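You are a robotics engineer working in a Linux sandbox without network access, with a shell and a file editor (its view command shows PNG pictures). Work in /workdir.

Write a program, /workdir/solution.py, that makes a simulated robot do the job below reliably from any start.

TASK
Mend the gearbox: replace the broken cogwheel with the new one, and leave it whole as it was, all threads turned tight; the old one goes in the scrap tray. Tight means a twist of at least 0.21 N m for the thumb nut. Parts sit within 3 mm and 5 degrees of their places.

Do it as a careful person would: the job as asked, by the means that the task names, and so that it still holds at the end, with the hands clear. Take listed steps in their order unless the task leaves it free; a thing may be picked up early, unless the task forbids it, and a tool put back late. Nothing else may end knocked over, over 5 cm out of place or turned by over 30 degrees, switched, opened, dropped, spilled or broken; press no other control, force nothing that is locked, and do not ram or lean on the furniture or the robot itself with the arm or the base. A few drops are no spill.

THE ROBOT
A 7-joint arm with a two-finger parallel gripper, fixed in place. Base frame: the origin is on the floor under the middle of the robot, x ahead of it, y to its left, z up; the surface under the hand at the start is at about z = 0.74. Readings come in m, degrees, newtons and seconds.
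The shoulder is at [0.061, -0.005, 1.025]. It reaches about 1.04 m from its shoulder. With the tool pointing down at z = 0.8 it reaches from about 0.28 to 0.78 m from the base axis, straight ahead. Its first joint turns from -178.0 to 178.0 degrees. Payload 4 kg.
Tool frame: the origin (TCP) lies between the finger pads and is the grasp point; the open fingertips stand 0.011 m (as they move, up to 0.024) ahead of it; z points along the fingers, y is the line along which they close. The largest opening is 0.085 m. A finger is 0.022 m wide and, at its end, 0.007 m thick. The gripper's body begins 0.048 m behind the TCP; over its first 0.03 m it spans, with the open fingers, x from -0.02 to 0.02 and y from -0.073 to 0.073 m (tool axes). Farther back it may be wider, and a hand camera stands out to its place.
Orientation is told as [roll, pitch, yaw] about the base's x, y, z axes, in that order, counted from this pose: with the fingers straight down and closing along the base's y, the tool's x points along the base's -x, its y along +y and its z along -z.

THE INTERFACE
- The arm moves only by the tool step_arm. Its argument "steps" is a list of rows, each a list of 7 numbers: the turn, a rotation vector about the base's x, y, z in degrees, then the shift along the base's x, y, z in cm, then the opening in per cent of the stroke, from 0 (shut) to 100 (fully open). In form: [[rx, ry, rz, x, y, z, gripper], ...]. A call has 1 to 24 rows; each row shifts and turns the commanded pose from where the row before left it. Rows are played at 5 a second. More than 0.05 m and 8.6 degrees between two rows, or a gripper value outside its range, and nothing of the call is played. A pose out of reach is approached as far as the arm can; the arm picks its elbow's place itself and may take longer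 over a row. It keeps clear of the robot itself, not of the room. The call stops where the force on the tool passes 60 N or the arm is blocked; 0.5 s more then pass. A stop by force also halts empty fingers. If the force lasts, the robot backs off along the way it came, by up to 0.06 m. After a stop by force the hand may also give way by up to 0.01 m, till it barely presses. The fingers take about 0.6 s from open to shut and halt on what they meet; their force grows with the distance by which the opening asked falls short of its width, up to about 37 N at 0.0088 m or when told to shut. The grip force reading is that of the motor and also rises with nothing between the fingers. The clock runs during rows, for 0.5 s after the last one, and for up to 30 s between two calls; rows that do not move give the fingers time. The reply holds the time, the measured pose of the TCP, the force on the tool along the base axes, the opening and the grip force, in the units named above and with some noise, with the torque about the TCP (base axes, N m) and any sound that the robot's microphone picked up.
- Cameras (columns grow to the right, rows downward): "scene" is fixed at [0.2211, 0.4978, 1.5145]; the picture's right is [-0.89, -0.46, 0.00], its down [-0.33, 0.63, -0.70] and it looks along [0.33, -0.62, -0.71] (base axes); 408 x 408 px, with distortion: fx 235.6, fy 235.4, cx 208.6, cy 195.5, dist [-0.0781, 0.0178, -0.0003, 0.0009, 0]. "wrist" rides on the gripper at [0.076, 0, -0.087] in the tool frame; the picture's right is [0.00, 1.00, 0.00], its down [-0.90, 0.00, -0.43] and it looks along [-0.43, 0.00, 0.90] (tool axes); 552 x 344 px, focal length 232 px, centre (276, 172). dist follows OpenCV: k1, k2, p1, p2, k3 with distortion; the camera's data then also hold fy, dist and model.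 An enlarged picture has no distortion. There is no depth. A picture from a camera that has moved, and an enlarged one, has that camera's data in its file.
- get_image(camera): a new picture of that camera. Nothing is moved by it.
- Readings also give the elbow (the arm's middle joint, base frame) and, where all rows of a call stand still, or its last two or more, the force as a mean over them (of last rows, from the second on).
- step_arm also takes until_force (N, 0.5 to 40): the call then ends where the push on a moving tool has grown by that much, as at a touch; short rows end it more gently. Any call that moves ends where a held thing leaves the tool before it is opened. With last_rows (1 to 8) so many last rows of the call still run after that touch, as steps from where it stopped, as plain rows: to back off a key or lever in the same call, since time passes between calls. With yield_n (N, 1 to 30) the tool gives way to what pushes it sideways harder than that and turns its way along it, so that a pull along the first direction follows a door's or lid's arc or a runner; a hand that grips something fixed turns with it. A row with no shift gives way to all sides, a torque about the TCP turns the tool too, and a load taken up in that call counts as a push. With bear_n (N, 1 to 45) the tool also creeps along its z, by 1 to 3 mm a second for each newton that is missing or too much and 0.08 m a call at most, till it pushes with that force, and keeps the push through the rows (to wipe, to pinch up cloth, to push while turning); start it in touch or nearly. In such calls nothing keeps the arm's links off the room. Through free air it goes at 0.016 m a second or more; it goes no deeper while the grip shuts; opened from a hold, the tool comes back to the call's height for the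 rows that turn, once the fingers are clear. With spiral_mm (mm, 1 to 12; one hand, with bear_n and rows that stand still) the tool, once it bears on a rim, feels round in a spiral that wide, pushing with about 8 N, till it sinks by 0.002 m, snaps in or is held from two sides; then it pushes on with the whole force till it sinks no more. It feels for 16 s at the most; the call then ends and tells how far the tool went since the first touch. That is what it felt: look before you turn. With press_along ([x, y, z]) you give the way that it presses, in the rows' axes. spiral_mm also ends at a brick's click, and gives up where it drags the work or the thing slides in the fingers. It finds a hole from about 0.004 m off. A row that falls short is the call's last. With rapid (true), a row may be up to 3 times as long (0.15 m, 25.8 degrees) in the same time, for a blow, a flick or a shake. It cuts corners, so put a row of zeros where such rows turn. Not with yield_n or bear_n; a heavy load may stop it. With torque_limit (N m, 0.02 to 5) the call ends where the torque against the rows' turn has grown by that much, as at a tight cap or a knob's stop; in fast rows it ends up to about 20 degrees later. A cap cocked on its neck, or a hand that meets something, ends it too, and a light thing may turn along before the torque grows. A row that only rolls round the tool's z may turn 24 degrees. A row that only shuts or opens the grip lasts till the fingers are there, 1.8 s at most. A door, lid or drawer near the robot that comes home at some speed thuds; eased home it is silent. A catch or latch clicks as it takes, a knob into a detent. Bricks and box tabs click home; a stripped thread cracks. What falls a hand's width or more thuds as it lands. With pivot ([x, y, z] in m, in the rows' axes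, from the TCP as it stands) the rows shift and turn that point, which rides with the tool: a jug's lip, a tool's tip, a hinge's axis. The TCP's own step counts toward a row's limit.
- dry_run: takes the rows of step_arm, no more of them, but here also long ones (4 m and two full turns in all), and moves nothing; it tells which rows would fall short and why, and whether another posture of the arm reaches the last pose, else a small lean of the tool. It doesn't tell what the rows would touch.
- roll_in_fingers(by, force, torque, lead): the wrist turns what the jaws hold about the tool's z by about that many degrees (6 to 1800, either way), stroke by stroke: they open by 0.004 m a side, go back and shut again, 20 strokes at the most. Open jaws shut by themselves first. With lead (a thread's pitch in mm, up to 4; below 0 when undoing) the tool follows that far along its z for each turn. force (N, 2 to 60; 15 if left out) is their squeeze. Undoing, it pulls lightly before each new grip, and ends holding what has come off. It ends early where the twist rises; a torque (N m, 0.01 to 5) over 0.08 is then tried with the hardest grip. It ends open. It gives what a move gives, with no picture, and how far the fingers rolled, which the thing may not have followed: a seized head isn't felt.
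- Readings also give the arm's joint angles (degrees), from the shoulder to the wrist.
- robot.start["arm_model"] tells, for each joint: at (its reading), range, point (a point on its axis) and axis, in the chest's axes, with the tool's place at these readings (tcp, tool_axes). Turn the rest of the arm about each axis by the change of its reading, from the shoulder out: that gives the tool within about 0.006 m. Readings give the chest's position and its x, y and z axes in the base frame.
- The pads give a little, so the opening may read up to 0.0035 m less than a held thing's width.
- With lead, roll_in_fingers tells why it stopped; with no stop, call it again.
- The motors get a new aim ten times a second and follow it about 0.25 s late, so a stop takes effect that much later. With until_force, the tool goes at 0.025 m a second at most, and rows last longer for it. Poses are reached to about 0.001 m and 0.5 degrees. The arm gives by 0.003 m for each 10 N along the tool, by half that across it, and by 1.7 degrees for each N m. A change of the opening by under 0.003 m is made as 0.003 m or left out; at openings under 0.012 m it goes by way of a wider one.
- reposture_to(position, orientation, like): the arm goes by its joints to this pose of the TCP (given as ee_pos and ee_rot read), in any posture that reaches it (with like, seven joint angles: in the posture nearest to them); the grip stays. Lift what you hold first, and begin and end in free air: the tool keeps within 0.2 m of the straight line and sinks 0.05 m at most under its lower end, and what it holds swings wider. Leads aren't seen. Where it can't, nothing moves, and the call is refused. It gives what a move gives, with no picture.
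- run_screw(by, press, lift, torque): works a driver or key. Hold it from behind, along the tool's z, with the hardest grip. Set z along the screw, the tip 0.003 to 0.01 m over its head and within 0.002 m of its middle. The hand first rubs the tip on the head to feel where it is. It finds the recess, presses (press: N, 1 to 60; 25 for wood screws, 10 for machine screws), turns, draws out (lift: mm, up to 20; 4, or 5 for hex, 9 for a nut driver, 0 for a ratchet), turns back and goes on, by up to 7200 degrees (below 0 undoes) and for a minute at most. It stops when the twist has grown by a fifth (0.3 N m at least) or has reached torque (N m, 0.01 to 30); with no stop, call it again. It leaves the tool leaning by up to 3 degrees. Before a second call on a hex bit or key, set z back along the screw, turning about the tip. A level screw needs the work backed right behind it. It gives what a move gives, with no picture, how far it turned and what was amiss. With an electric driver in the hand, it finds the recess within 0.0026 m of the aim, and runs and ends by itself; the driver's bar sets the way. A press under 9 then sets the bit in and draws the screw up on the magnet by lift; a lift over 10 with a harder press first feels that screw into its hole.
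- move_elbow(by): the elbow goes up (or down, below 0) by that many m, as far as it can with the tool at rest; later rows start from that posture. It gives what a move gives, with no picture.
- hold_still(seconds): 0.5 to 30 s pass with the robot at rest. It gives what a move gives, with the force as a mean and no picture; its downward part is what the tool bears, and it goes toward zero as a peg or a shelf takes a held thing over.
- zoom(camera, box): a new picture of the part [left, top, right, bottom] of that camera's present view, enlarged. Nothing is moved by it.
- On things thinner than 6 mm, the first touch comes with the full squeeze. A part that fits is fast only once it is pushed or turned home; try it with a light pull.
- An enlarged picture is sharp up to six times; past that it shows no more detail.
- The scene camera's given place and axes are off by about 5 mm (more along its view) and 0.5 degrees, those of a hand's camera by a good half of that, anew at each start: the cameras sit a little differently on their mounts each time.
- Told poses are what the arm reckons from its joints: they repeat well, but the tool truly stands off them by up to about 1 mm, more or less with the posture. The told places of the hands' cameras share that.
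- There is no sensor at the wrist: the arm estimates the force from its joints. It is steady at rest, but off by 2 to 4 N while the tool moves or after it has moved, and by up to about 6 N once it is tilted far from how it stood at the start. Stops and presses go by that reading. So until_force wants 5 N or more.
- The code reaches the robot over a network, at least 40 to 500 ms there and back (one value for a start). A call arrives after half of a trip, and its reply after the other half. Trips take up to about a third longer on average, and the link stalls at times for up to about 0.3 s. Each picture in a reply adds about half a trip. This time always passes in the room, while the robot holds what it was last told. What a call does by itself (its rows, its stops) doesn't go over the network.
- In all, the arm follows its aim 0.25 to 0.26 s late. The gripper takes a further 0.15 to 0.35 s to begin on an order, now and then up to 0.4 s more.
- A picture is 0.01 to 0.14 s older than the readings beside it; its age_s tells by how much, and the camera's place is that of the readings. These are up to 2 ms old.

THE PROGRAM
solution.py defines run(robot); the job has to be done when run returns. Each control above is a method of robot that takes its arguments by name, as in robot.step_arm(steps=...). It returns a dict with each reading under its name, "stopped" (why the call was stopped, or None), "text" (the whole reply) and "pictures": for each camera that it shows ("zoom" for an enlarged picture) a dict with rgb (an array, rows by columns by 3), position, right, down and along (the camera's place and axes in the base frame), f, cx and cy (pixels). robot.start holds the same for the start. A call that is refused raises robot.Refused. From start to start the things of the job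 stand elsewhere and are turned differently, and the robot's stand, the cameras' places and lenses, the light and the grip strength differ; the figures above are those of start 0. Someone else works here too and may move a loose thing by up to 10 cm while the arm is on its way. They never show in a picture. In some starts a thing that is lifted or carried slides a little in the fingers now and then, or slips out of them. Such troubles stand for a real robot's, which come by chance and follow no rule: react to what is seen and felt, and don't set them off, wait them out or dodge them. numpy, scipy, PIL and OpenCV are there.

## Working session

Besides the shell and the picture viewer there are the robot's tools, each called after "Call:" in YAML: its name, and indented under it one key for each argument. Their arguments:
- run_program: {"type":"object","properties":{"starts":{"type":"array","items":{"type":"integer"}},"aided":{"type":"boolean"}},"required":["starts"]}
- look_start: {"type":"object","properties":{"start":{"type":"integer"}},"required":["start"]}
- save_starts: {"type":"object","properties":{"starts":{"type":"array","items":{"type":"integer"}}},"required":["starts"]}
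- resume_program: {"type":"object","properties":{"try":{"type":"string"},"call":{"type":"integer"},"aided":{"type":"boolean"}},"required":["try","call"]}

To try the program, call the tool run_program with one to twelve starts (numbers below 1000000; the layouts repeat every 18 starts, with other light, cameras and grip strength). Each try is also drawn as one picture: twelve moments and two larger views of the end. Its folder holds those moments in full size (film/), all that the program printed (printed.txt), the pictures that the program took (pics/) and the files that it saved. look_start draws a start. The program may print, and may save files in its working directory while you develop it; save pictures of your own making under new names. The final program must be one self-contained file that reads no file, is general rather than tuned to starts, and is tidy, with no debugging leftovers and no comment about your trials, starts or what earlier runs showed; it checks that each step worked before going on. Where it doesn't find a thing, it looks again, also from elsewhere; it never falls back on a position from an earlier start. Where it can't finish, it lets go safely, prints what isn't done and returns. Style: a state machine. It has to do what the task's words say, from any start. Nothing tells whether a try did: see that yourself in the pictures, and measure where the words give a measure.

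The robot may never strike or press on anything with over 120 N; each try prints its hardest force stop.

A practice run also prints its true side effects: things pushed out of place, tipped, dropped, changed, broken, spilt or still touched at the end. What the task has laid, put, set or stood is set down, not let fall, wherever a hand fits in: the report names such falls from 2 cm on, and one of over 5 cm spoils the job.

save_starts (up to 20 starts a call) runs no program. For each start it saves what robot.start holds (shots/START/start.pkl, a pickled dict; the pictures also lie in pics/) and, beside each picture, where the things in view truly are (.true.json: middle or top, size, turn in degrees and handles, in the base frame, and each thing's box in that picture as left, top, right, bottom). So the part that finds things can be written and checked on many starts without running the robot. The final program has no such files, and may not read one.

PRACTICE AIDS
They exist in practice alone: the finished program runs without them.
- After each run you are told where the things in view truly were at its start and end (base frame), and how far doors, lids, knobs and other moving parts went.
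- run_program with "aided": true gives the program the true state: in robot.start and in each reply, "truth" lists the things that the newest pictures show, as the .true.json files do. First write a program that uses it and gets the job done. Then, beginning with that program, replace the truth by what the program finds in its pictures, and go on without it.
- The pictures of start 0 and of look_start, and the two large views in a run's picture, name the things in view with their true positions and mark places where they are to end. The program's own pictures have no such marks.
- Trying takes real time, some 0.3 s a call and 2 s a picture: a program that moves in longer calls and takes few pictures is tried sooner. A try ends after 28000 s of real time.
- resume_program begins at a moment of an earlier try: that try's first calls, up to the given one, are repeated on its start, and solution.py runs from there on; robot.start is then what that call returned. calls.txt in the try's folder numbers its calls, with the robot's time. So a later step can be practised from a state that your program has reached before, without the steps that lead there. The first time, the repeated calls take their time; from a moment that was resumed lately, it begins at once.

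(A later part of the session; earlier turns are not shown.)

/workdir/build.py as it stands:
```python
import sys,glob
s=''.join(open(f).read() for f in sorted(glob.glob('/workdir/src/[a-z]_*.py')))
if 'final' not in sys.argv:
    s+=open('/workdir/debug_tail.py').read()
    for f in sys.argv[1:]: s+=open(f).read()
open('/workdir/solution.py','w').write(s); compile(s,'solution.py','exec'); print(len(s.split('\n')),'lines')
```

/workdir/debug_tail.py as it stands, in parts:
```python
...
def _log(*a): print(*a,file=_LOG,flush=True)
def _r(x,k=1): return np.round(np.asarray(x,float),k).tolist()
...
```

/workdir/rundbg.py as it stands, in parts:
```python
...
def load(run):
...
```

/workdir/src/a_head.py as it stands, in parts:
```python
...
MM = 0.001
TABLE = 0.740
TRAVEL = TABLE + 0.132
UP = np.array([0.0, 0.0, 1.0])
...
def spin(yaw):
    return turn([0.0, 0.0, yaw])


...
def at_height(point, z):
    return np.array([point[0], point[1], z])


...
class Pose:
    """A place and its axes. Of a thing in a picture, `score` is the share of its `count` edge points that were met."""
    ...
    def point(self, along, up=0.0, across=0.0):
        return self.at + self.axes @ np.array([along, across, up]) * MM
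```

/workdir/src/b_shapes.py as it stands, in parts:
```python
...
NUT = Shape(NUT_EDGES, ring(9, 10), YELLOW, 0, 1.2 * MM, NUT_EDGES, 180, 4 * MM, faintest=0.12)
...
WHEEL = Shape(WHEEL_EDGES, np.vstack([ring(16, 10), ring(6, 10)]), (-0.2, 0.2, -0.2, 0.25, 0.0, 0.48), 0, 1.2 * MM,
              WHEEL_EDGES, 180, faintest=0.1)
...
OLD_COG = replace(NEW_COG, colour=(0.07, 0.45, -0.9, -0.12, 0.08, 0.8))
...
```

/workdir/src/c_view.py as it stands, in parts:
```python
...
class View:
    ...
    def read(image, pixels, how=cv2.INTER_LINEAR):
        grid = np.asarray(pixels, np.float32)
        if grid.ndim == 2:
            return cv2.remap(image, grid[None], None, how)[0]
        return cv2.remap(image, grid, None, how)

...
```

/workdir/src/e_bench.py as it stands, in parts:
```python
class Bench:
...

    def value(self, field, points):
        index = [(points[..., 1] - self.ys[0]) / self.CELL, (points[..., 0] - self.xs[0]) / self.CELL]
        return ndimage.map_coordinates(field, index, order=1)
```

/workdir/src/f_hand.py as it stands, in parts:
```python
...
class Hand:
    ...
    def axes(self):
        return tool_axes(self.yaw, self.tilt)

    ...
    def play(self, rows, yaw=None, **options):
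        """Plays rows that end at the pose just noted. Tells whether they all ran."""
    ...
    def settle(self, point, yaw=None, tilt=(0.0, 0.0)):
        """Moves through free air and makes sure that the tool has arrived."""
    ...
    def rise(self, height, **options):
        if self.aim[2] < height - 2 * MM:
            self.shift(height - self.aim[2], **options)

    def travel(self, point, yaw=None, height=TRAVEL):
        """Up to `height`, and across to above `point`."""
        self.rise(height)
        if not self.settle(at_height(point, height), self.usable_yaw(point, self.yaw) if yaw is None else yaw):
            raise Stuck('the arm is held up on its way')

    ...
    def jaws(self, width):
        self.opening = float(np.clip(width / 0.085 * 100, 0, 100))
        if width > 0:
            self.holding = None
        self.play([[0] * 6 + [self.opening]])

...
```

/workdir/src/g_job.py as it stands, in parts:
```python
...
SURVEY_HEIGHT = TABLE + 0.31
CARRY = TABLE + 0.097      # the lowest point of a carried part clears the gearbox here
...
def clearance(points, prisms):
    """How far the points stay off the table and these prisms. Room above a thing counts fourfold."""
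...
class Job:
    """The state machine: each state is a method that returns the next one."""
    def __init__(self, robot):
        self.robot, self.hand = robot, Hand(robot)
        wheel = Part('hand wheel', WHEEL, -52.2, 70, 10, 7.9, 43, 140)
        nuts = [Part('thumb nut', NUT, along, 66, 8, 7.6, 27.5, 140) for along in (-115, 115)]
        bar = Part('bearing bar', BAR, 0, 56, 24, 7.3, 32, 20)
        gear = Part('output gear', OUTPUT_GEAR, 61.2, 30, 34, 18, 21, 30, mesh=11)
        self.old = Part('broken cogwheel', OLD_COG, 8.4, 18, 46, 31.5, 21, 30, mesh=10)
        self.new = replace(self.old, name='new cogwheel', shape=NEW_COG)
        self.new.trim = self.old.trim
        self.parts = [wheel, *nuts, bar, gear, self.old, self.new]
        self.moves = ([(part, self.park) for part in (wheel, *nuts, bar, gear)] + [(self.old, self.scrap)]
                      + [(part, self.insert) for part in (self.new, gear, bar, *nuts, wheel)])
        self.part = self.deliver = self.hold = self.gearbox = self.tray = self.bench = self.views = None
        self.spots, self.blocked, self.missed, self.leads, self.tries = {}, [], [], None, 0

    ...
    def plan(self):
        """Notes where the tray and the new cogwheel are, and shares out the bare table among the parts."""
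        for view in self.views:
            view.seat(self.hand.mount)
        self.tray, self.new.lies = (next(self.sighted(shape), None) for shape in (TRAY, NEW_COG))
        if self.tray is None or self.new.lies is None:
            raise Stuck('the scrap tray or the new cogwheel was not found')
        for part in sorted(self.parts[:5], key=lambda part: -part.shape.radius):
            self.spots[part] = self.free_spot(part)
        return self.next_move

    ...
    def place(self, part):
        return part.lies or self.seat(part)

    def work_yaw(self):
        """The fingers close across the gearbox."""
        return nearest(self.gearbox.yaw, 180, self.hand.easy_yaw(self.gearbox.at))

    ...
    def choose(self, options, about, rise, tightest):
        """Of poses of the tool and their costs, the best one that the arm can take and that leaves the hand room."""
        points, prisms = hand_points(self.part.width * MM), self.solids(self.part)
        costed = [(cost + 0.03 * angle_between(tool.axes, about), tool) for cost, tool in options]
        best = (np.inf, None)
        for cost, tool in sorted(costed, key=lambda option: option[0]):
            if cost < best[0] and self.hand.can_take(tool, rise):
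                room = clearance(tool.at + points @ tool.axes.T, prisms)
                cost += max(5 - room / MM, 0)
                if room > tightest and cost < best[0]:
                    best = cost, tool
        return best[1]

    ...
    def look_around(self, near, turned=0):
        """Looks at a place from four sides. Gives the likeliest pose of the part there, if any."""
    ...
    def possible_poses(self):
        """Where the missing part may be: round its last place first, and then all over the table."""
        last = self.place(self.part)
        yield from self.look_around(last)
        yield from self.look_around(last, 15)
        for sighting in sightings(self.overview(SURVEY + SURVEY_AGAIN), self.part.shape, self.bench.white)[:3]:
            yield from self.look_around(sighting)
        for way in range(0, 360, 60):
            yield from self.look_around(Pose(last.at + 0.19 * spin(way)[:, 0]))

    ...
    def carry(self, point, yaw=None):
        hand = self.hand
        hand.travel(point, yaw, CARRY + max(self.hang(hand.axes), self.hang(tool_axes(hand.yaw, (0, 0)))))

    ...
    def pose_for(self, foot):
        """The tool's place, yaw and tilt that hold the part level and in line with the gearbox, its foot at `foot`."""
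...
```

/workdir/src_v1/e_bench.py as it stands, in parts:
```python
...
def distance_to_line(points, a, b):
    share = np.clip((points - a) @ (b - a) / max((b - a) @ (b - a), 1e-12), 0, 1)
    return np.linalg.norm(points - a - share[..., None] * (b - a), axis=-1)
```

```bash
            yaw += nearest(self.gearbox.yaw - heading(tool_axes(yaw, (0, 0)) @ self.hold.axes[:, 0]), 180, 0)
        tilt = -tilt_of(tool_axes(yaw, (0, 0)) @ self.hold.axes[:, 2]) * (self.skew > 1)
        for _ in range(2):
            tilt = self.hand.lean(foot - tool_axes(yaw, tilt) @ self.hold.at, tilt)
        return foot - tool_axes(yaw, tilt) @ self.hold.at, yaw, tilt

    def insert(self):
        """Holds the part over its pin or stud, looks how it is held, and feels it down."""
        part, hand = self.part, self.hand
        if not self.hold_is_fit():
            return self.regrip
        self.carry(self.seat(part).at, self.work_yaw())
        if self.check_gearbox():
            self.carry(self.seat(part).at, self.work_yaw())
        seat = self.seat(part)
        for along, across in NUDGES:
            if not self.check_hold() or not self.hold_is_fit():
                return self.regrip
            over = seat.point(along, part.entry + 5, across)
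            hand.settle(*self.pose_for(over))
            gap = self.sink(seat)
            if part.shape is NUT and gap < part.entry + 0.8:
                return self.screw
            if part.shape is WHEEL and gap < 4:
                return self.press
            if gap < 1.8:
                return self.release
            hand.shift(over[2] - self.held.at[2], pace=0.01, rest=1)
        return self.regrip

    def sink(self, seat):
        """Feels the part down, turning it by thirds of a tooth where teeth meet. Tells how many mm it stays short."""
        part, hand = self.part, self.hand
        line = hand.aim
        for _ in range(6):
            hand.feel(at_height(line, hand.tcp[2] - (self.held.at[2] - seat.at[2]) - 0.006), 8.0)
            gap = (self.held.at[2] - seat.at[2]) / MM
            if not 1.8 <= gap < part.mesh + 2.5 or not part.mesh:
                break
            hand.move(at_height(line, hand.tcp[2] + 2.5 * MM), tilt=hand.tilt)
            axis = hand.aim + hand.axes @ self.hold.at
            step = spin(0.3 * part.shape.period)
            line = axis + step @ (hand.aim - axis)
            hand.move(line, hand.yaw + 0.3 * part.shape.period, (step @ [*hand.tilt, 0])[:2])
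        return gap

    def screw(self):
        """Starts the nut on its thread, tries it with a tug, and runs it down."""
        part, hand = self.part, self.hand
        seat = self.seat(part)
        middle, tilt = hand.easy_yaw(seat.at), hand.lean(seat.point(0, part.entry + 2) + part.grip * UP)
        height = hand.tcp[2]
        for push in (1.5, 2.5, 3.5):
            hand.move(at_height(hand.aim, height + 2 * MM), tilt=hand.tilt)
            hand.roll(middle + SWING - hand.yaw)
            hand.move(at_height(hand.aim, height - push * MM), tilt=hand.tilt)
            hand.roll(-2 * SWING, -PITCH * 2 * SWING / 360)
            hand.shift(push * MM)
            if not hand.tug():
                break
        else:
            hand.shift(0.01)
            return self.regrip
        part.lies = None
        home = seat.point(0, part.pinch + 1.5) + part.pad * tilted(tilt) @ UP
        left = part.entry * MM - PITCH * 2 * SWING / 360
        while left > 0:
            hand.jaws(0.036)
            hand.roll(middle + SWING - hand.yaw)
            hand.settle(home + left * UP, tilt=tilt)
            self.close_on_nut()
            drop = min(left, PITCH * 2 * SWING / 360)
            hand.roll(-drop / PITCH * 360, -drop)
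            left -= drop
        hand.jaws(0.036)
        hand.roll(middle - hand.yaw)
        hand.settle(home, tilt=tilt)
        return self.tighten

    def tighten(self):
        hand = self.hand
        for twist in TWISTS:
            place, yaw, tilt = hand.aim, hand.yaw, hand.tilt
            hand.reading = self.robot.roll_in_fingers(by=360, force=37, torque=twist, lead=PITCH / MM)
            tight = 'rose to the torque' in hand.reading['text']
            hand.resync(yaw)
            hand.jaws(0.04)
            if tight:
                return self.release
            hand.move(place, yaw, tilt)
        raise Stuck('a thumb nut does not get tight')

    def press(self):
        """Pushes the hand wheel onto its stub until it snaps and stands a tug."""
        hand = self.hand
        height = hand.tcp[2]
        for push in (13, 17, 21):
            hand.move(at_height(hand.aim, height - push * MM), tilt=hand.tilt, pace=0.003, rest=1)
            hand.move(at_height(hand.aim, hand.tcp[2]), tilt=hand.tilt, rest=1)
            if not hand.tug():
                return self.release
        hand.shift(0.02)
        return self.regrip

    def release(self):
        """Lets go of the fitted part and looks whether it sits in its place."""
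        self.part.lies = None
        seat = self.seat(self.part)
        self.let_go()
        self.hand.travel(seat.at, self.work_yaw())
        seen = self.see(seat, 0.006)
        return self.finish_move if seen and np.linalg.norm(seen.at - seat.at) < 2 * MM else self.search

    # The end

    def inspect(self):
        """A last look at the tray and at the gearbox."""
        if not self.in_tray():
            self.moves.append((self.old, self.scrap))
            return self.next_move
        self.hand.opening = 100.0
        self.hand.travel(self.gearbox.at, nearest(self.work_yaw() + 90, 180, self.hand.yaw), TABLE + 0.18)
        whole = fit([self.hand.look()], WHOLE_GEARBOX, self.gearbox, [3, 3, 0, 0, 0, 1]).score > 0.5
        print('The gearbox is mended.' if whole else 'All parts are fitted, but the gearbox does not look whole.')
        return self.withdraw

    def give_up(self, why):
        print(f'Not finished: {why}.')
        for part, deliver in self.moves:
            print(f'Not done: {deliver.__name__} the {part.name}.')
        try:
            if self.hand.holding and self.part.lies:
                self.tries = 0
                self.set_down()
            self.hand.jaws(max(self.hand.width, 0.06))
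            self.withdraw()
        except (Dropped, Stuck, self.robot.Refused):
            print('The hand could not be withdrawn.')

    def withdraw(self):
        self.hand.travel(np.array([0.45, 0.0, TABLE]), height=TABLE + 0.26)


def run(robot):
    Job(robot).run()
E
python3 - <<'E'
s=open('/workdir/debug_tail.py').read()
a=s.index("_locate=locate"); b=s.index("_sightings=sightings")
s=s[:a]+'''_locate=locate; _quiet=[0]
def locate(view,shape,near,radius,white,turned=6.5,loose=0.0):
    if _quiet[0]: return _locate(view,shape,near,radius,white,turned,loose)
    p=_locate(view,replace(shape,least=0.0),near,radius,white,turned,loose)
    _log('      locate',p and (_r(p.at,4),'d',_r((p.at-near.at)*1000),'yaw',round(p.yaw,1),'slope',round(p.slope),'s',round(p.score,2)))
    return p if p and p.score>shape.least else None
_fallen=fallen
def fallen(*a):
    r=_fallen(*a); _log('      fallen',[(_r(p.point(0,a[1].height*500),3),round(p.slope),round(p.score,2),round((p.score-.4)*p.count)) for p in r[:3]]); return r
_choose=Job.choose
def _chs(self,options,about,rise,t):
    r=_choose(self,options,about,rise,t)
    if r is None: _log('      choose None')
    else:
        y,tl=yaw_and_tilt(r.axes,self.hand.easy_yaw(r.at)); h=(r.inverse@self.part.lies) if rise==STAND_OFF else None
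        _log('      choose','yaw%+.0f'%(y-self.hand.easy_yaw(r.at)),'tilt%.0f'%np.linalg.norm(tl),'cam%+.1f'%r.axes[2,0],'sw%.0f'%(180-h.slope) if h else 'slope%.0f'%(r@self.hold).slope,'room%.0f'%(1000*clearance(r.at+hand_points(self.part.width*MM)@r.axes.T,self.solids(self.part))))
    return r
Job.choose=_chs
_fit=fit
def fit(views,edges,pose,freedom,*a,**k):
    r=_fit(views,edges,pose,freedom,*a,**k)
    if freedom==[3,3,0,0,0,1]: _log('      plate',round(r.score,2),_r((r.at-pose.at)*1000))
    return r
'''+s[b:]
s=s.replace("hold=s.job.hold,","hold=s.job.hold and (s.job.hold.at,s.job.hold.axes),")
s=s.replace("unscrew pull lift","miss unscrew lift")
s=s.replace("r=_ch(self); _log('      hold',r,_r(self.hold[0]*1000),_r(np.degrees(self.hold[1][:2,2]))); return r","_quiet[0]=1; r=_ch(self); _quiet[0]=0; _log('      hold',r,_r(self.hold.at*1000),_r(np.degrees(self.hold.axes[:2,2])),'s%.2f'%self.hold.score); return r")
open('/workdir/debug_tail.py','w').write(s)
s=open('/workdir/brief.py').read()
s=s.replace("            elif t.startswith('sightings')","            elif t.startswith(('fallen','DROP','TRUE')): out[-1][5].append(t.replace(', ',','))\n            elif t.startswith('choose') and not re.search(r'tilt[0-3] .*(sw|slope)[0-3] ',t): out[-1][5].append(t.replace('choose ','<')+'>')\n            elif t.startswith('plate') and (float(t.split()[1])<0.3 or full): out[-1][5].append(t.replace(' ',''))\n            elif t.startswith('sightings')")
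s=s.replace("'regrip','give_up'","'regrip','miss','give_up'").replace("or len(holds)>1 or big","or len(holds)>1 or big or any(e[0] in '<Dp' for e in ev)").replace("re.findall(r'-?\\d+\\.\\d',h)[3:]","re.findall(r'-?\\d+\\.\\d',h)[3:5]")
open('/workdir/brief.py','w').write(s)
s=open('/workdir/t16.py').read()
s=s.replace("fallen(vs,shape,d['last'],0.13,white)","fallen(vs,shape,d['last'],white,[Pose(d['gearbox'][0],spin(d['gearbox'][1]))@Pose([0,0,0.056])] if shape is BAR else [])")
open('/workdir/t16.py','w').write(s)
E
python3 build.py; (python3 t16.py > v/t16.txt 2>&1 &)
```

```text
1524 lines
```

Call:
run_program:
  starts: [13,14,15,16]
  aided: true

```text
start 13: the program ran to its end; ended at 912 s after 512 calls; force stops 0; side effects: none; picture: runs/021_start13/film.png
truly, at the start (base frame, m): gearbox base middle [0.551, 0.127, 0.777], turned -51.0 degrees; pinion gear middle [0.518, 0.168, 0.789], turned -51.0 degrees; cogwheel middle [0.582, 0.391, 0.758], turned 99.0 degrees; output gear middle [0.59, 0.08, 0.782], turned -51.0 degrees; bearing bar middle [0.551, 0.127, 0.801], turned -51.0 degrees; thumb nut middle [0.478, 0.217, 0.813], turned -51.0 degrees; thumb nut middle [0.624, 0.038, 0.813], turned -51.0 degrees; hand wheel middle [0.518, 0.168, 0.818], turned -51.0 degrees; broken cogwheel middle [0.556, 0.121, 0.777], turned -51.0 degrees; scrap tray top [0.658, -0.22, 0.744], turned -90.0 degrees
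truly, at the end (base frame, m): gearbox base middle [0.551, 0.128, 0.777], turned -51.0 degrees; pinion gear middle [0.519, 0.169, 0.789], turned -53.0 degrees; cogwheel middle [0.557, 0.122, 0.777], turned 97.0 degrees; output gear middle [0.59, 0.081, 0.782], turned -47.0 degrees; bearing bar middle [0.552, 0.128, 0.801], turned -51.0 degrees; thumb nut middle [0.479, 0.217, 0.813], turned -54.0 degrees; hand wheel middle [0.519, 0.169, 0.818], turned -51.0 degrees; broken cogwheel middle [0.659, -0.219, 0.762], turned -20.0 degrees; scrap tray top [0.658, -0.22, 0.744], turned -90.0 degrees; scrap tray middle [0.658, -0.22, 0.755], turned -90.0 degrees
The gearbox is mended.

start 14: the program ran to its end; ended at 1036 s after 515 calls; force stops 0; side effects: none; picture: runs/021_start14/film.png
truly, at the start (base frame, m): gearbox base middle [0.721, 0.099, 0.777], turned -82.0 degrees; pinion gear middle [0.714, 0.151, 0.789], turned -82.0 degrees; cogwheel middle [0.521, 0.327, 0.758], turned -36.0 degrees; output gear middle [0.73, 0.038, 0.782], turned -82.0 degrees; bearing bar middle [0.721, 0.099, 0.801], turned -82.0 degrees; thumb nut middle [0.704, 0.213, 0.813], turned -82.0 degrees; thumb nut middle [0.738, -0.015, 0.813], turned -82.0 degrees; hand wheel middle [0.714, 0.151, 0.818], turned -82.0 degrees; broken cogwheel middle [0.722, 0.091, 0.777], turned -82.0 degrees; scrap tray top [0.611, -0.151, 0.744], turned -179.0 degrees
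truly, at the end (base frame, m): gearbox base middle [0.721, 0.099, 0.777], turned -82.0 degrees; pinion gear middle [0.713, 0.15, 0.789], turned -83.0 degrees; cogwheel middle [0.722, 0.091, 0.777], turned -36.0 degrees; output gear middle [0.73, 0.039, 0.782], turned -78.0 degrees; bearing bar middle [0.72, 0.099, 0.801], turned -82.0 degrees; thumb nut middle [0.704, 0.213, 0.813], turned -64.0 degrees; thumb nut middle [0.738, -0.015, 0.813], turned 171.0 degrees; hand wheel middle [0.713, 0.15, 0.818], turned -81.0 degrees; broken cogwheel middle [0.609, -0.152, 0.762], turned 165.0 degrees; scrap tray top [0.611, -0.151, 0.744], turned -179.0 degrees; scrap tray middle [0.611, -0.151, 0.755], turned -179.0 degrees
The gearbox is mended.

start 15: the program ran to its end; ended at 883 s after 518 calls; force stops 0; side effects: none; picture: runs/021_start15/film.png
truly, at the start (base frame, m): gearbox base middle [0.613, -0.006, 0.777], turned -18.0 degrees; pinion gear middle [0.563, 0.01, 0.789], turned -18.0 degrees; cogwheel middle [0.524, 0.307, 0.758], turned 124.0 degrees; output gear middle [0.671, -0.025, 0.782], turned -18.0 degrees; bearing bar middle [0.613, -0.006, 0.801], turned -18.0 degrees; thumb nut middle [0.503, 0.029, 0.813], turned -18.0 degrees; thumb nut middle [0.722, -0.041, 0.813], turned -18.0 degrees; hand wheel middle [0.563, 0.01, 0.818], turned -18.0 degrees; broken cogwheel middle [0.621, -0.009, 0.777], turned -18.0 degrees; scrap tray top [0.708, -0.27, 0.744], turned -90.0 degrees; yellow plug middle [0.566, -0.43, 0.747], turned -90.0 degrees; red plug middle [0.564, -0.48, 0.747], turned -90.0 degrees; scrap tray middle [0.708, -0.27, 0.755], turned -90.0 degrees
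truly, at the end (base frame, m): gearbox base middle [0.613, -0.006, 0.777], turned -18.0 degrees; pinion gear middle [0.563, 0.01, 0.789], turned -19.0 degrees; cogwheel middle [0.621, -0.008, 0.777], turned 130.0 degrees; output gear middle [0.671, -0.025, 0.782], turned -3.0 degrees; bearing bar middle [0.613, -0.006, 0.801], turned -18.0 degrees; thumb nut middle [0.503, 0.029, 0.813], turned -178.0 degrees; thumb nut middle [0.722, -0.041, 0.813], turned 168.0 degrees; hand wheel middle [0.563, 0.01, 0.818], turned -17.0 degrees; broken cogwheel middle [0.707, -0.27, 0.762], turned -22.0 degrees; scrap tray top [0.708, -0.27, 0.744], turned -90.0 degrees
The gearbox is mended.

start 16: the program ran to its end; ended at 999 s after 501 calls; force stops 0; side effects: none; picture: runs/021_start16/film.png
truly, at the start (base frame, m): gearbox base middle [0.628, 0.121, 0.777], turned -98.0 degrees; pinion gear middle [0.635, 0.173, 0.789], turned -98.0 degrees; cogwheel middle [0.593, 0.391, 0.758], turned 139.0 degrees; output gear middle [0.619, 0.061, 0.782], turned -98.0 degrees; bearing bar middle [0.628, 0.121, 0.801], turned -98.0 degrees; thumb nut middle [0.644, 0.235, 0.813], turned -98.0 degrees; thumb nut middle [0.611, 0.007, 0.813], turned -98.0 degrees; hand wheel middle [0.635, 0.173, 0.818], turned -98.0 degrees; broken cogwheel middle [0.627, 0.113, 0.777], turned -98.0 degrees; scrap tray top [0.658, -0.17, 0.744], turned -90.0 degrees
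truly, at the end (base frame, m): gearbox base middle [0.627, 0.121, 0.777], turned -98.0 degrees; pinion gear middle [0.635, 0.173, 0.789], turned -103.0 degrees; cogwheel middle [0.626, 0.113, 0.777], turned 141.0 degrees; output gear middle [0.618, 0.061, 0.782], turned -89.0 degrees; bearing bar middle [0.627, 0.122, 0.801], turned -98.0 degrees; thumb nut middle [0.611, 0.008, 0.813], turned -98.0 degrees; hand wheel middle [0.635, 0.173, 0.818], turned -99.0 degrees; broken cogwheel middle [0.661, -0.169, 0.762], turned 163.0 degrees; scrap tray top [0.658, -0.17, 0.744], turned -90.0 degrees; scrap tray middle [0.658, -0.17, 0.755], turned -90.0 degrees; yellow plug middle [0.515, -0.33, 0.747], turned -90.0 degrees; leaflet middle [0.843, 0.124, 0.873], turned -91.0 degrees
The gearbox is mended.
```

```bash
cd /workdir; python3 brief.py runs/021_*; cat v/t16.txt | grep -v "rank \[0\]"; python3 - <<'E'
import json,glob
for k in range(18):
    seen={}
    for f in glob.glob(f'shots/{k}/pics/*.true.json')+glob.glob(f'runs/*_start{k}/pics/*.true.json')[:0]:
        d=json.load(open(f)); d=d if isinstance(d,list) else d.get('things',d)
        for t in d:
            if not any(w in t['name'] for w in ('gear','cog','nut','wheel','bar','tray')) or t['name']=='gearbox base': seen[t['name']]=(t.get('centre') or t.get('top'),t.get('size'),t.get('yaw'))
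    print(k,{n:v if n in('leaflet',) else v[0] for n,v in seen.items()})
E
```

```text
##### runs/021_start13 899.8 s 504 calls
  calibrate None 14.7 #10  sightings[([0.548,0.133,0.74],0.28),([0.864,0.029,0.74],0.12),([0.864,-0.071,0.74],0.08)] gearbox [0.5511, 0.128, 0.74] -50.93 0.84 mount [-0.81, 1.34, 1.2, -0.11, -0.25, -0.02]
  grasp thumb nut 670.9 #390  sNone
  search thumb nut 673.6 #393  fallen [([0.758,-0.132,0.747],0,0.88,148),([0.758,-0.133,0.747],0,0.87,146),([0.758,-0.132,0.747],0,0.86,144)]
##### runs/021_start14 1019.3 s 506 calls
  calibrate None 17.3 #11  sightings[([0.72,0.104,0.74],0.26)] gearbox [0.7203, 0.0993, 0.74] -81.81 0.83 mount [-1.54, -1.77, 3.11, -0.02, -0.13, 0.05]
  grasp broken cogwheel 470.9 #232  s0.67
  insert output gear 561.3 #289  HTrue[-0.0,0.0,36.4][0.3,-0.0]s0.81 HTrue[-0.3,0.1,36.5][0.4,-0.1]s0.81
##### runs/021_start15 871.2 s 509 calls
  calibrate None 17.1 #9  sightings[([0.612,-0.007,0.74],0.21),([0.684,-0.027,0.74],0.11)] gearbox [0.6126, -0.0059, 0.74] -18.07 0.85 mount [-2.59, 0.8, 0.02, 0.16, 0.18, -0.02]
  grasp thumb nut 649.3 #398  sNone
  search thumb nut 651.6 #401  fallen [([0.558,-0.2,0.747],0,0.93,167),([0.558,-0.2,0.747],0,0.93,166),([0.558,-0.2,0.747],0,0.93,166)]
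##### runs/021_start16 985.3 s 493 calls
  calibrate None 20.3 #12  sightings[([0.624,0.12,0.74],0.34),([0.792,0.052,0.74],0.1),([0.792,0.164,0.74],0.07)] gearbox [0.6274, 0.1219, 0.74] -97.97 0.83 mount [2.28, 0.9, -0.65, -0.28, -0.16, -0.02]
19 bearing bar 174 off48 39s rank []  | bad e1 sl6 s0.82 ev350
28 bearing bar 36 off2 39s rank [] 
41 bearing bar 163 off44 40s rank []  | bad e1 sl17 s0.65 ev208
29 new cogwheel 180 off124 10s rank [] 
47 new cogwheel 53 off14 11s rank [] 
56 new cogwheel 180 off105 10s rank [] 
60 output gear 180 off47 11s rank []  | bad e16 sl0 s0.55 ev124
6 thumb nut 90 off122 19s rank [1]  | bad e72 sl86 s0.64 ev106
0 {'gearbox base': [0.534, 0.016, 0.777]}
1 {'gearbox base': [0.628, 0.011, 0.777]}
2 {'gearbox base': [0.678, -0.038, 0.777]}
3 {'gearbox base': [0.704, 0.166, 0.777], 'yellow plug': [0.565, -0.33, 0.747]}
4 {'gearbox base': [0.631, -0.059, 0.777], 'yellow plug': [0.615, -0.48, 0.747], 'red plug': [0.614, -0.53, 0.747]}
5 {'gearbox base': [0.58, -0.206, 0.777], 'yellow plug': [0.615, -0.48, 0.747]}
6 {'gearbox base': [0.555, -0.008, 0.777]}
7 {'gearbox base': [0.582, 0.103, 0.777], 'leaflet': ([0.834, 0.155, 0.873], [0.42, 0.193, 0.265], -93.0)}
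8 {'gearbox base': [0.686, -0.003, 0.777], 'yellow plug': [0.616, -0.43, 0.747], 'red plug': [0.614, -0.48, 0.747]}
9 {'gearbox base': [0.62, 0.039, 0.777]}
10 {'gearbox base': [0.588, 0.158, 0.777]}
11 {'gearbox base': [0.631, 0.057, 0.777], 'yellow plug': [0.565, -0.38, 0.747], 'red plug': [0.564, -0.43, 0.747]}
12 {'gearbox base': [0.564, 0.073, 0.777], 'yellow plug': [0.515, -0.33, 0.747], 'red plug': [0.514, -0.38, 0.747]}
13 {'gearbox base': [0.551, 0.127, 0.777]}
14 {'gearbox base': [0.721, 0.099, 0.777]}
15 {'gearbox base': [0.613, -0.006, 0.777], 'yellow plug': [0.566, -0.43, 0.747], 'red plug': [0.564, -0.48, 0.747]}
16 {'gearbox base': [0.628, 0.121, 0.777]}
17 {'gearbox base': [0.684, 0.027, 0.777]}
```

View /workdir/runs/021_start16/film.png

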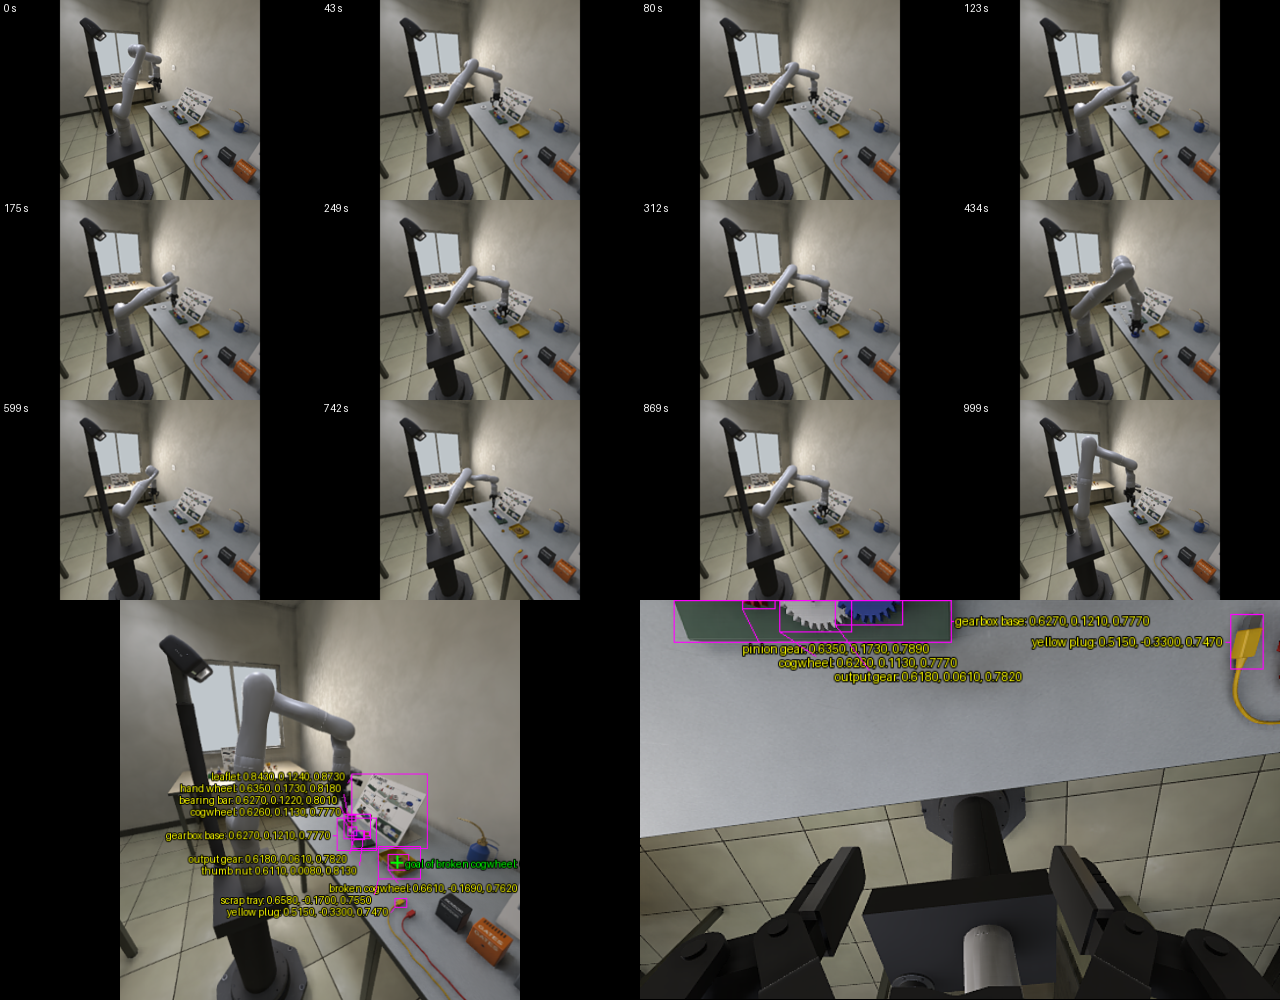

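```bash
cd /workdir; python3 - <<'E'
s=open('src/e_bench.py').read()
s=s.replace('''    def value(self''','''    def clutter(self, known):
        """How high unknown things may rise at each point: the farther from the bare table, the higher."""
        clear = self.bare | ~np.maximum.accumulate(self.bare, axis=1)
        for a, b, radius in known:
            clear |= distance_to_line(self.points, a[:2], b[:2]) < radius
        return 1.4 * ndimage.distance_transform_edt(~clear) * self.CELL - 0.01

    def nearest_bare(self, point):
        points = self.points[self.bare]
        return at_height(points[np.argmin(np.linalg.norm(points - point[:2], axis=1))], TABLE)

    def value(self''')
open('src/e_bench.py','w').write(s)
s=open('src/g_job.py').read()
s=s.replace('''        for part in sorted(self.parts[:5]''','''        self.clutter = self.bench.clutter([(self.gearbox.point(-95), self.gearbox.point(95), 0.1),
                                           (self.tray.at, self.tray.at, 0.11), (*[self.new.lies.at] * 2, 0.07)])
        for part in sorted(self.parts[:5]''')
s=s.replace("self.part = self.deliver = self.hold = self.gearbox = self.tray = self.bench = self.views = None","self.views = self.bench = self.clutter = self.gearbox = self.tray = None\n        self.part = self.deliver = self.hold = None")
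s=s.replace('''                room = clearance(tool.at + points @ tool.axes.T, prisms)
                cost += max(5 - room / MM, 0)
''','''                placed = tool.at + points @ tool.axes.T
                room = clearance(placed, prisms)
                risk = np.max(self.bench.value(self.clutter, placed) + TABLE - placed[:, 2])
                cost += max(5 - room / MM, 0) + max(risk / MM, 0)
''')
s=s.replace('''            yield from self.look_around(sighting)
''','''            if np.linalg.norm(self.bench.nearest_bare(sighting.at) - sighting.at) < 0.05:
                yield from self.look_around(sighting)
''')
s=s.replace("Pose(last.at + 0.19 * spin(way)[:, 0])","Pose(self.bench.nearest_bare(last.at + 0.19 * spin(way)[:, 0]))")
s=s.replace("self.hand.travel(np.array([0.45, 0.0, TABLE]), height=TABLE + 0.26)","self.hand.travel(np.array([0.48, 0.0, TABLE]), -180.0, SURVEY_HEIGHT)")
open('src/g_job.py','w').write(s)
E
cat > exp_drop.py <<'E'


_lift=Job.lift; _done=set()
def _true(self):
    part=self.part; nm=part.name.replace('new ','')
    others=[self.place(o).at for o in self.parts if o.shape is part.shape and o is not part]
    ts=[q for q in self.robot.truth or [] if q['name']==nm and 'centre' in q and all(np.linalg.norm(np.array(q['centre'][:2])-o[:2])>0.012 for o in others)]
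    return ts and (ts[0]['centre'],ts[0]['tilt'],_r((np.array(ts[0]['centre'])-self.gearbox.at)@self.gearbox.axes*1000,0))
def _exp_lift(self):
    nxt=_lift(self); part,hand=self.part,self.hand
    rng=self.__dict__.setdefault('_rng',np.random.default_rng(int(abs(self.gearbox.at[0]*1e7))%100000))
    if nxt!=self.deliver or len(self.moves) in _done: return nxt
    _done.add(len(self.moves))
    seat=self.seat(part); self.carry(seat.at,self.work_yaw())
    mode=rng.choice(['pin','near','move'],p=[0.25,0.55,0.2])
    d=spin(rng.uniform(0,360))[:,0]
    if mode=='move':
        d=spin(self.gearbox.yaw+rng.choice([90,-90])+rng.uniform(-50,50))[:,0]; r=rng.uniform(0.7,2.0)
        hand.holding=None; hand.opening=100.0
        hand.aim=hand.aim+d*r*3/100; hand.play([[0,0,0,d[0]*r,d[1]*r,0,100]]*3)
    else:
        r=rng.uniform(0,4) if mode=='pin' else rng.uniform(4,40)
        hand.settle(*self.pose_for(at_height(seat.at+d*r*MM,CARRY))); hand.jaws(0.085)
    _log('DROP',mode,round(r,1))
    raise Dropped
_exp_lift.__name__='lift'; Job.lift=_exp_lift
_la=Job.look_around
def _look(self,*a):
    r=_la(self,*a); _log('TRUE',_true(self)); return r
Job.look_around=_look
def _gu(self,why):
    _log('== give_up',self.part.name,self.hand.reading['t'],'call',self.robot.n,why); print('GAVE UP',self.part.name,why)
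    part=self.part; self.hand.jaws(0.06); self.hand.rise(TRAVEL)
    if part.shape not in (WHEEL,NUT,OLD_COG) : return None
    self.moves=[m for m in self.moves if m[0] is not part]; part.lies=part.lies or self.seat(part)
    return self.next_move
Job.give_up=_gu
_pp=Job.possible_poses
def _short(self):
    last=self.place(self.part)
    yield from self.look_around(last)
    yield from self.look_around(last,15)
    t=_true(self)
    if t and t[0][2]>0.7 and np.linalg.norm((t[0]-last.at)[:2])>0.12: yield from _pp(self)
Job.possible_poses=_short
E
python3 build.py exp_drop.py
```

```text
1586 lines
```

Call:
run_program:
  starts: [18,19,24,25]
  aided: true

```text
start 18: the program ran to its end; ended at 1111 s after 428 calls; force stops 0; side effects: none; picture: runs/022_start18/film.png
truly, at the start (base frame, m): gearbox base middle [0.534, 0.016, 0.777], turned -110.0 degrees; pinion gear middle [0.552, 0.065, 0.789], turned -110.0 degrees; cogwheel middle [0.624, 0.259, 0.758], turned 69.0 degrees; output gear middle [0.513, -0.041, 0.782], turned -110.0 degrees; bearing bar middle [0.534, 0.016, 0.801], turned -110.0 degrees; thumb nut middle [0.574, 0.124, 0.813], turned -110.0 degrees; thumb nut middle [0.495, -0.092, 0.813], turned -110.0 degrees; hand wheel middle [0.552, 0.065, 0.818], turned -110.0 degrees; broken cogwheel middle [0.532, 0.008, 0.777], turned -110.0 degrees; scrap tray top [0.658, -0.22, 0.744], turned -90.0 degrees
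truly, at the end (base frame, m): gearbox base middle [0.534, 0.016, 0.777], turned -110.0 degrees; pinion gear middle [0.552, 0.065, 0.789], turned -110.0 degrees; cogwheel middle [0.624, 0.259, 0.758], turned 69.0 degrees; output gear middle [0.513, -0.041, 0.782], turned -111.0 degrees; bearing bar middle [0.613, -0.01, 0.745], turned -108.0 degrees; thumb nut middle [0.597, 0.377, 0.747], turned -177.0 degrees; thumb nut middle [0.679, -0.136, 0.747], turned 179.0 degrees; hand wheel middle [0.699, 0.049, 0.748], turned -110.0 degrees; broken cogwheel middle [0.531, 0.009, 0.777], turned -110.0 degrees; scrap tray middle [0.658, -0.22, 0.755], turned -90.0 degrees; leaflet middle [0.872, 0.037, 0.873], turned -82.0 degrees; yellow plug middle [0.515, -0.38, 0.747], turned -90.0 degrees
GAVE UP thumb nut the thumb nut was not found where it can be taken
GAVE UP bearing bar the bearing bar was not found where it can be taken

start 19: the program ran to its end; ended at 739 s after 288 calls; force stops 0; side effects: none; picture: runs/022_start19/film.png
truly, at the start (base frame, m): gearbox base middle [0.628, 0.011, 0.777], turned -75.0 degrees; pinion gear middle [0.614, 0.061, 0.789], turned -75.0 degrees; cogwheel middle [0.538, 0.36, 0.758], turned 121.0 degrees; output gear middle [0.644, -0.048, 0.782], turned -75.0 degrees; bearing bar middle [0.628, 0.011, 0.801], turned -75.0 degrees; thumb nut middle [0.597, 0.122, 0.813], turned -75.0 degrees; thumb nut middle [0.659, -0.1, 0.813], turned -75.0 degrees; hand wheel middle [0.614, 0.061, 0.818], turned -75.0 degrees; broken cogwheel middle [0.63, 0.003, 0.777], turned -75.0 degrees; scrap tray top [0.708, -0.27, 0.744], turned -90.0 degrees
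truly, at the end (base frame, m): gearbox base middle [0.628, 0.011, 0.777], turned -75.0 degrees; pinion gear middle [0.614, 0.061, 0.789], turned -74.0 degrees; spacer ring middle [0.644, -0.048, 0.764], turned -75.0 degrees; cogwheel middle [0.538, 0.36, 0.758], turned 121.0 degrees; output gear middle [0.644, -0.048, 0.782], turned -75.0 degrees; bearing bar middle [0.698, 0.05, 0.745], turned -72.0 degrees; thumb nut middle [0.633, 0.243, 0.747], turned -139.0 degrees; thumb nut middle [0.633, -0.096, 0.766], turned -14.0 degrees; hand wheel middle [0.724, 0.091, 0.748], turned -112.0 degrees; broken cogwheel middle [0.63, 0.003, 0.777], turned -75.0 degrees; scrap tray top [0.708, -0.27, 0.744], turned -90.0 degrees; scrap tray middle [0.708, -0.27, 0.755], turned -90.0 degrees; leaflet middle [0.956, 0.055, 0.873], turned -72.0 degrees
GAVE UP hand wheel the hand wheel was not found where it can be taken
GAVE UP thumb nut the thumb nut was not found where it can be taken
GAVE UP bearing bar the bearing bar was not found where it can be taken

start 24: the program ran to its end; ended at 804 s after 381 calls; force stops 0; side effects: none; picture: runs/022_start24/film.png
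truly, at the start (base frame, m): gearbox base middle [0.555, -0.008, 0.777], turned -78.0 degrees; pinion gear middle [0.545, 0.043, 0.789], turned -78.0 degrees; cogwheel middle [0.716, 0.167, 0.758], turned 18.0 degrees; output gear middle [0.568, -0.068, 0.782], turned -78.0 degrees; bearing bar middle [0.555, -0.008, 0.801], turned -78.0 degrees; thumb nut middle [0.532, 0.104, 0.813], turned -78.0 degrees; thumb nut middle [0.578, -0.121, 0.813], turned -78.0 degrees; hand wheel middle [0.545, 0.043, 0.818], turned -78.0 degrees; broken cogwheel middle [0.557, -0.017, 0.777], turned -78.0 degrees; scrap tray top [0.708, -0.27, 0.744], turned -90.0 degrees
truly, at the end (base frame, m): gearbox base middle [0.555, -0.008, 0.777], turned -78.0 degrees; pinion gear middle [0.545, 0.043, 0.789], turned -79.0 degrees; cogwheel middle [0.716, 0.167, 0.758], turned 18.0 degrees; output gear middle [0.568, -0.068, 0.782], turned -78.0 degrees; bearing bar middle [0.495, -0.027, 0.754], turned -78.0 degrees; thumb nut middle [0.565, -0.326, 0.747], turned -148.0 degrees; hand wheel middle [0.524, 0.217, 0.748], turned -99.0 degrees; broken cogwheel middle [0.557, -0.016, 0.777], turned -79.0 degrees; scrap tray top [0.708, -0.27, 0.744], turned -90.0 degrees; scrap tray middle [0.708, -0.27, 0.755], turned -90.0 degrees; yellow plug middle [0.565, -0.43, 0.747], turned -90.0 degrees
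GAVE UP bearing bar the bearing bar was not found where it can be taken

start 25: the program ran to its end; ended at 693 s after 297 calls; force stops 0; side effects: none; picture: runs/022_start25/film.png
truly, at the start (base frame, m): gearbox base middle [0.582, 0.103, 0.777], turned -130.0 degrees; pinion gear middle [0.616, 0.143, 0.789], turned -130.0 degrees; cogwheel middle [0.622, 0.338, 0.758], turned 66.0 degrees; output gear middle [0.543, 0.056, 0.782], turned -130.0 degrees; bearing bar middle [0.582, 0.103, 0.801], turned -130.0 degrees; thumb nut middle [0.656, 0.191, 0.813], turned -130.0 degrees; thumb nut middle [0.508, 0.015, 0.813], turned -130.0 degrees; hand wheel middle [0.616, 0.143, 0.818], turned -130.0 degrees; broken cogwheel middle [0.577, 0.097, 0.777], turned -130.0 degrees; scrap tray top [0.658, -0.17, 0.744], turned -90.0 degrees
truly, at the end (base frame, m): gearbox base middle [0.582, 0.103, 0.777], turned -130.0 degrees; pinion gear middle [0.616, 0.143, 0.789], turned -130.0 degrees; cogwheel middle [0.622, 0.338, 0.758], turned 66.0 degrees; output gear middle [0.543, 0.056, 0.782], turned -129.0 degrees; bearing bar middle [0.656, 0.064, 0.745], turned -123.0 degrees; thumb nut middle [0.544, 0.434, 0.747], turned 167.0 degrees; thumb nut middle [0.504, -0.197, 0.747], turned 42.0 degrees; hand wheel middle [0.581, 0.199, 0.758], turned -137.0 degrees; broken cogwheel middle [0.577, 0.097, 0.777], turned -130.0 degrees; scrap tray top [0.658, -0.17, 0.744], turned -90.0 degrees; leaflet middle [0.838, 0.155, 0.873], turned -93.0 degrees; scrap tray middle [0.658, -0.17, 0.755], turned -90.0 degrees
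GAVE UP hand wheel the hand wheel was not found where it can be taken
GAVE UP bearing bar the bearing bar was not found where it can be taken
```

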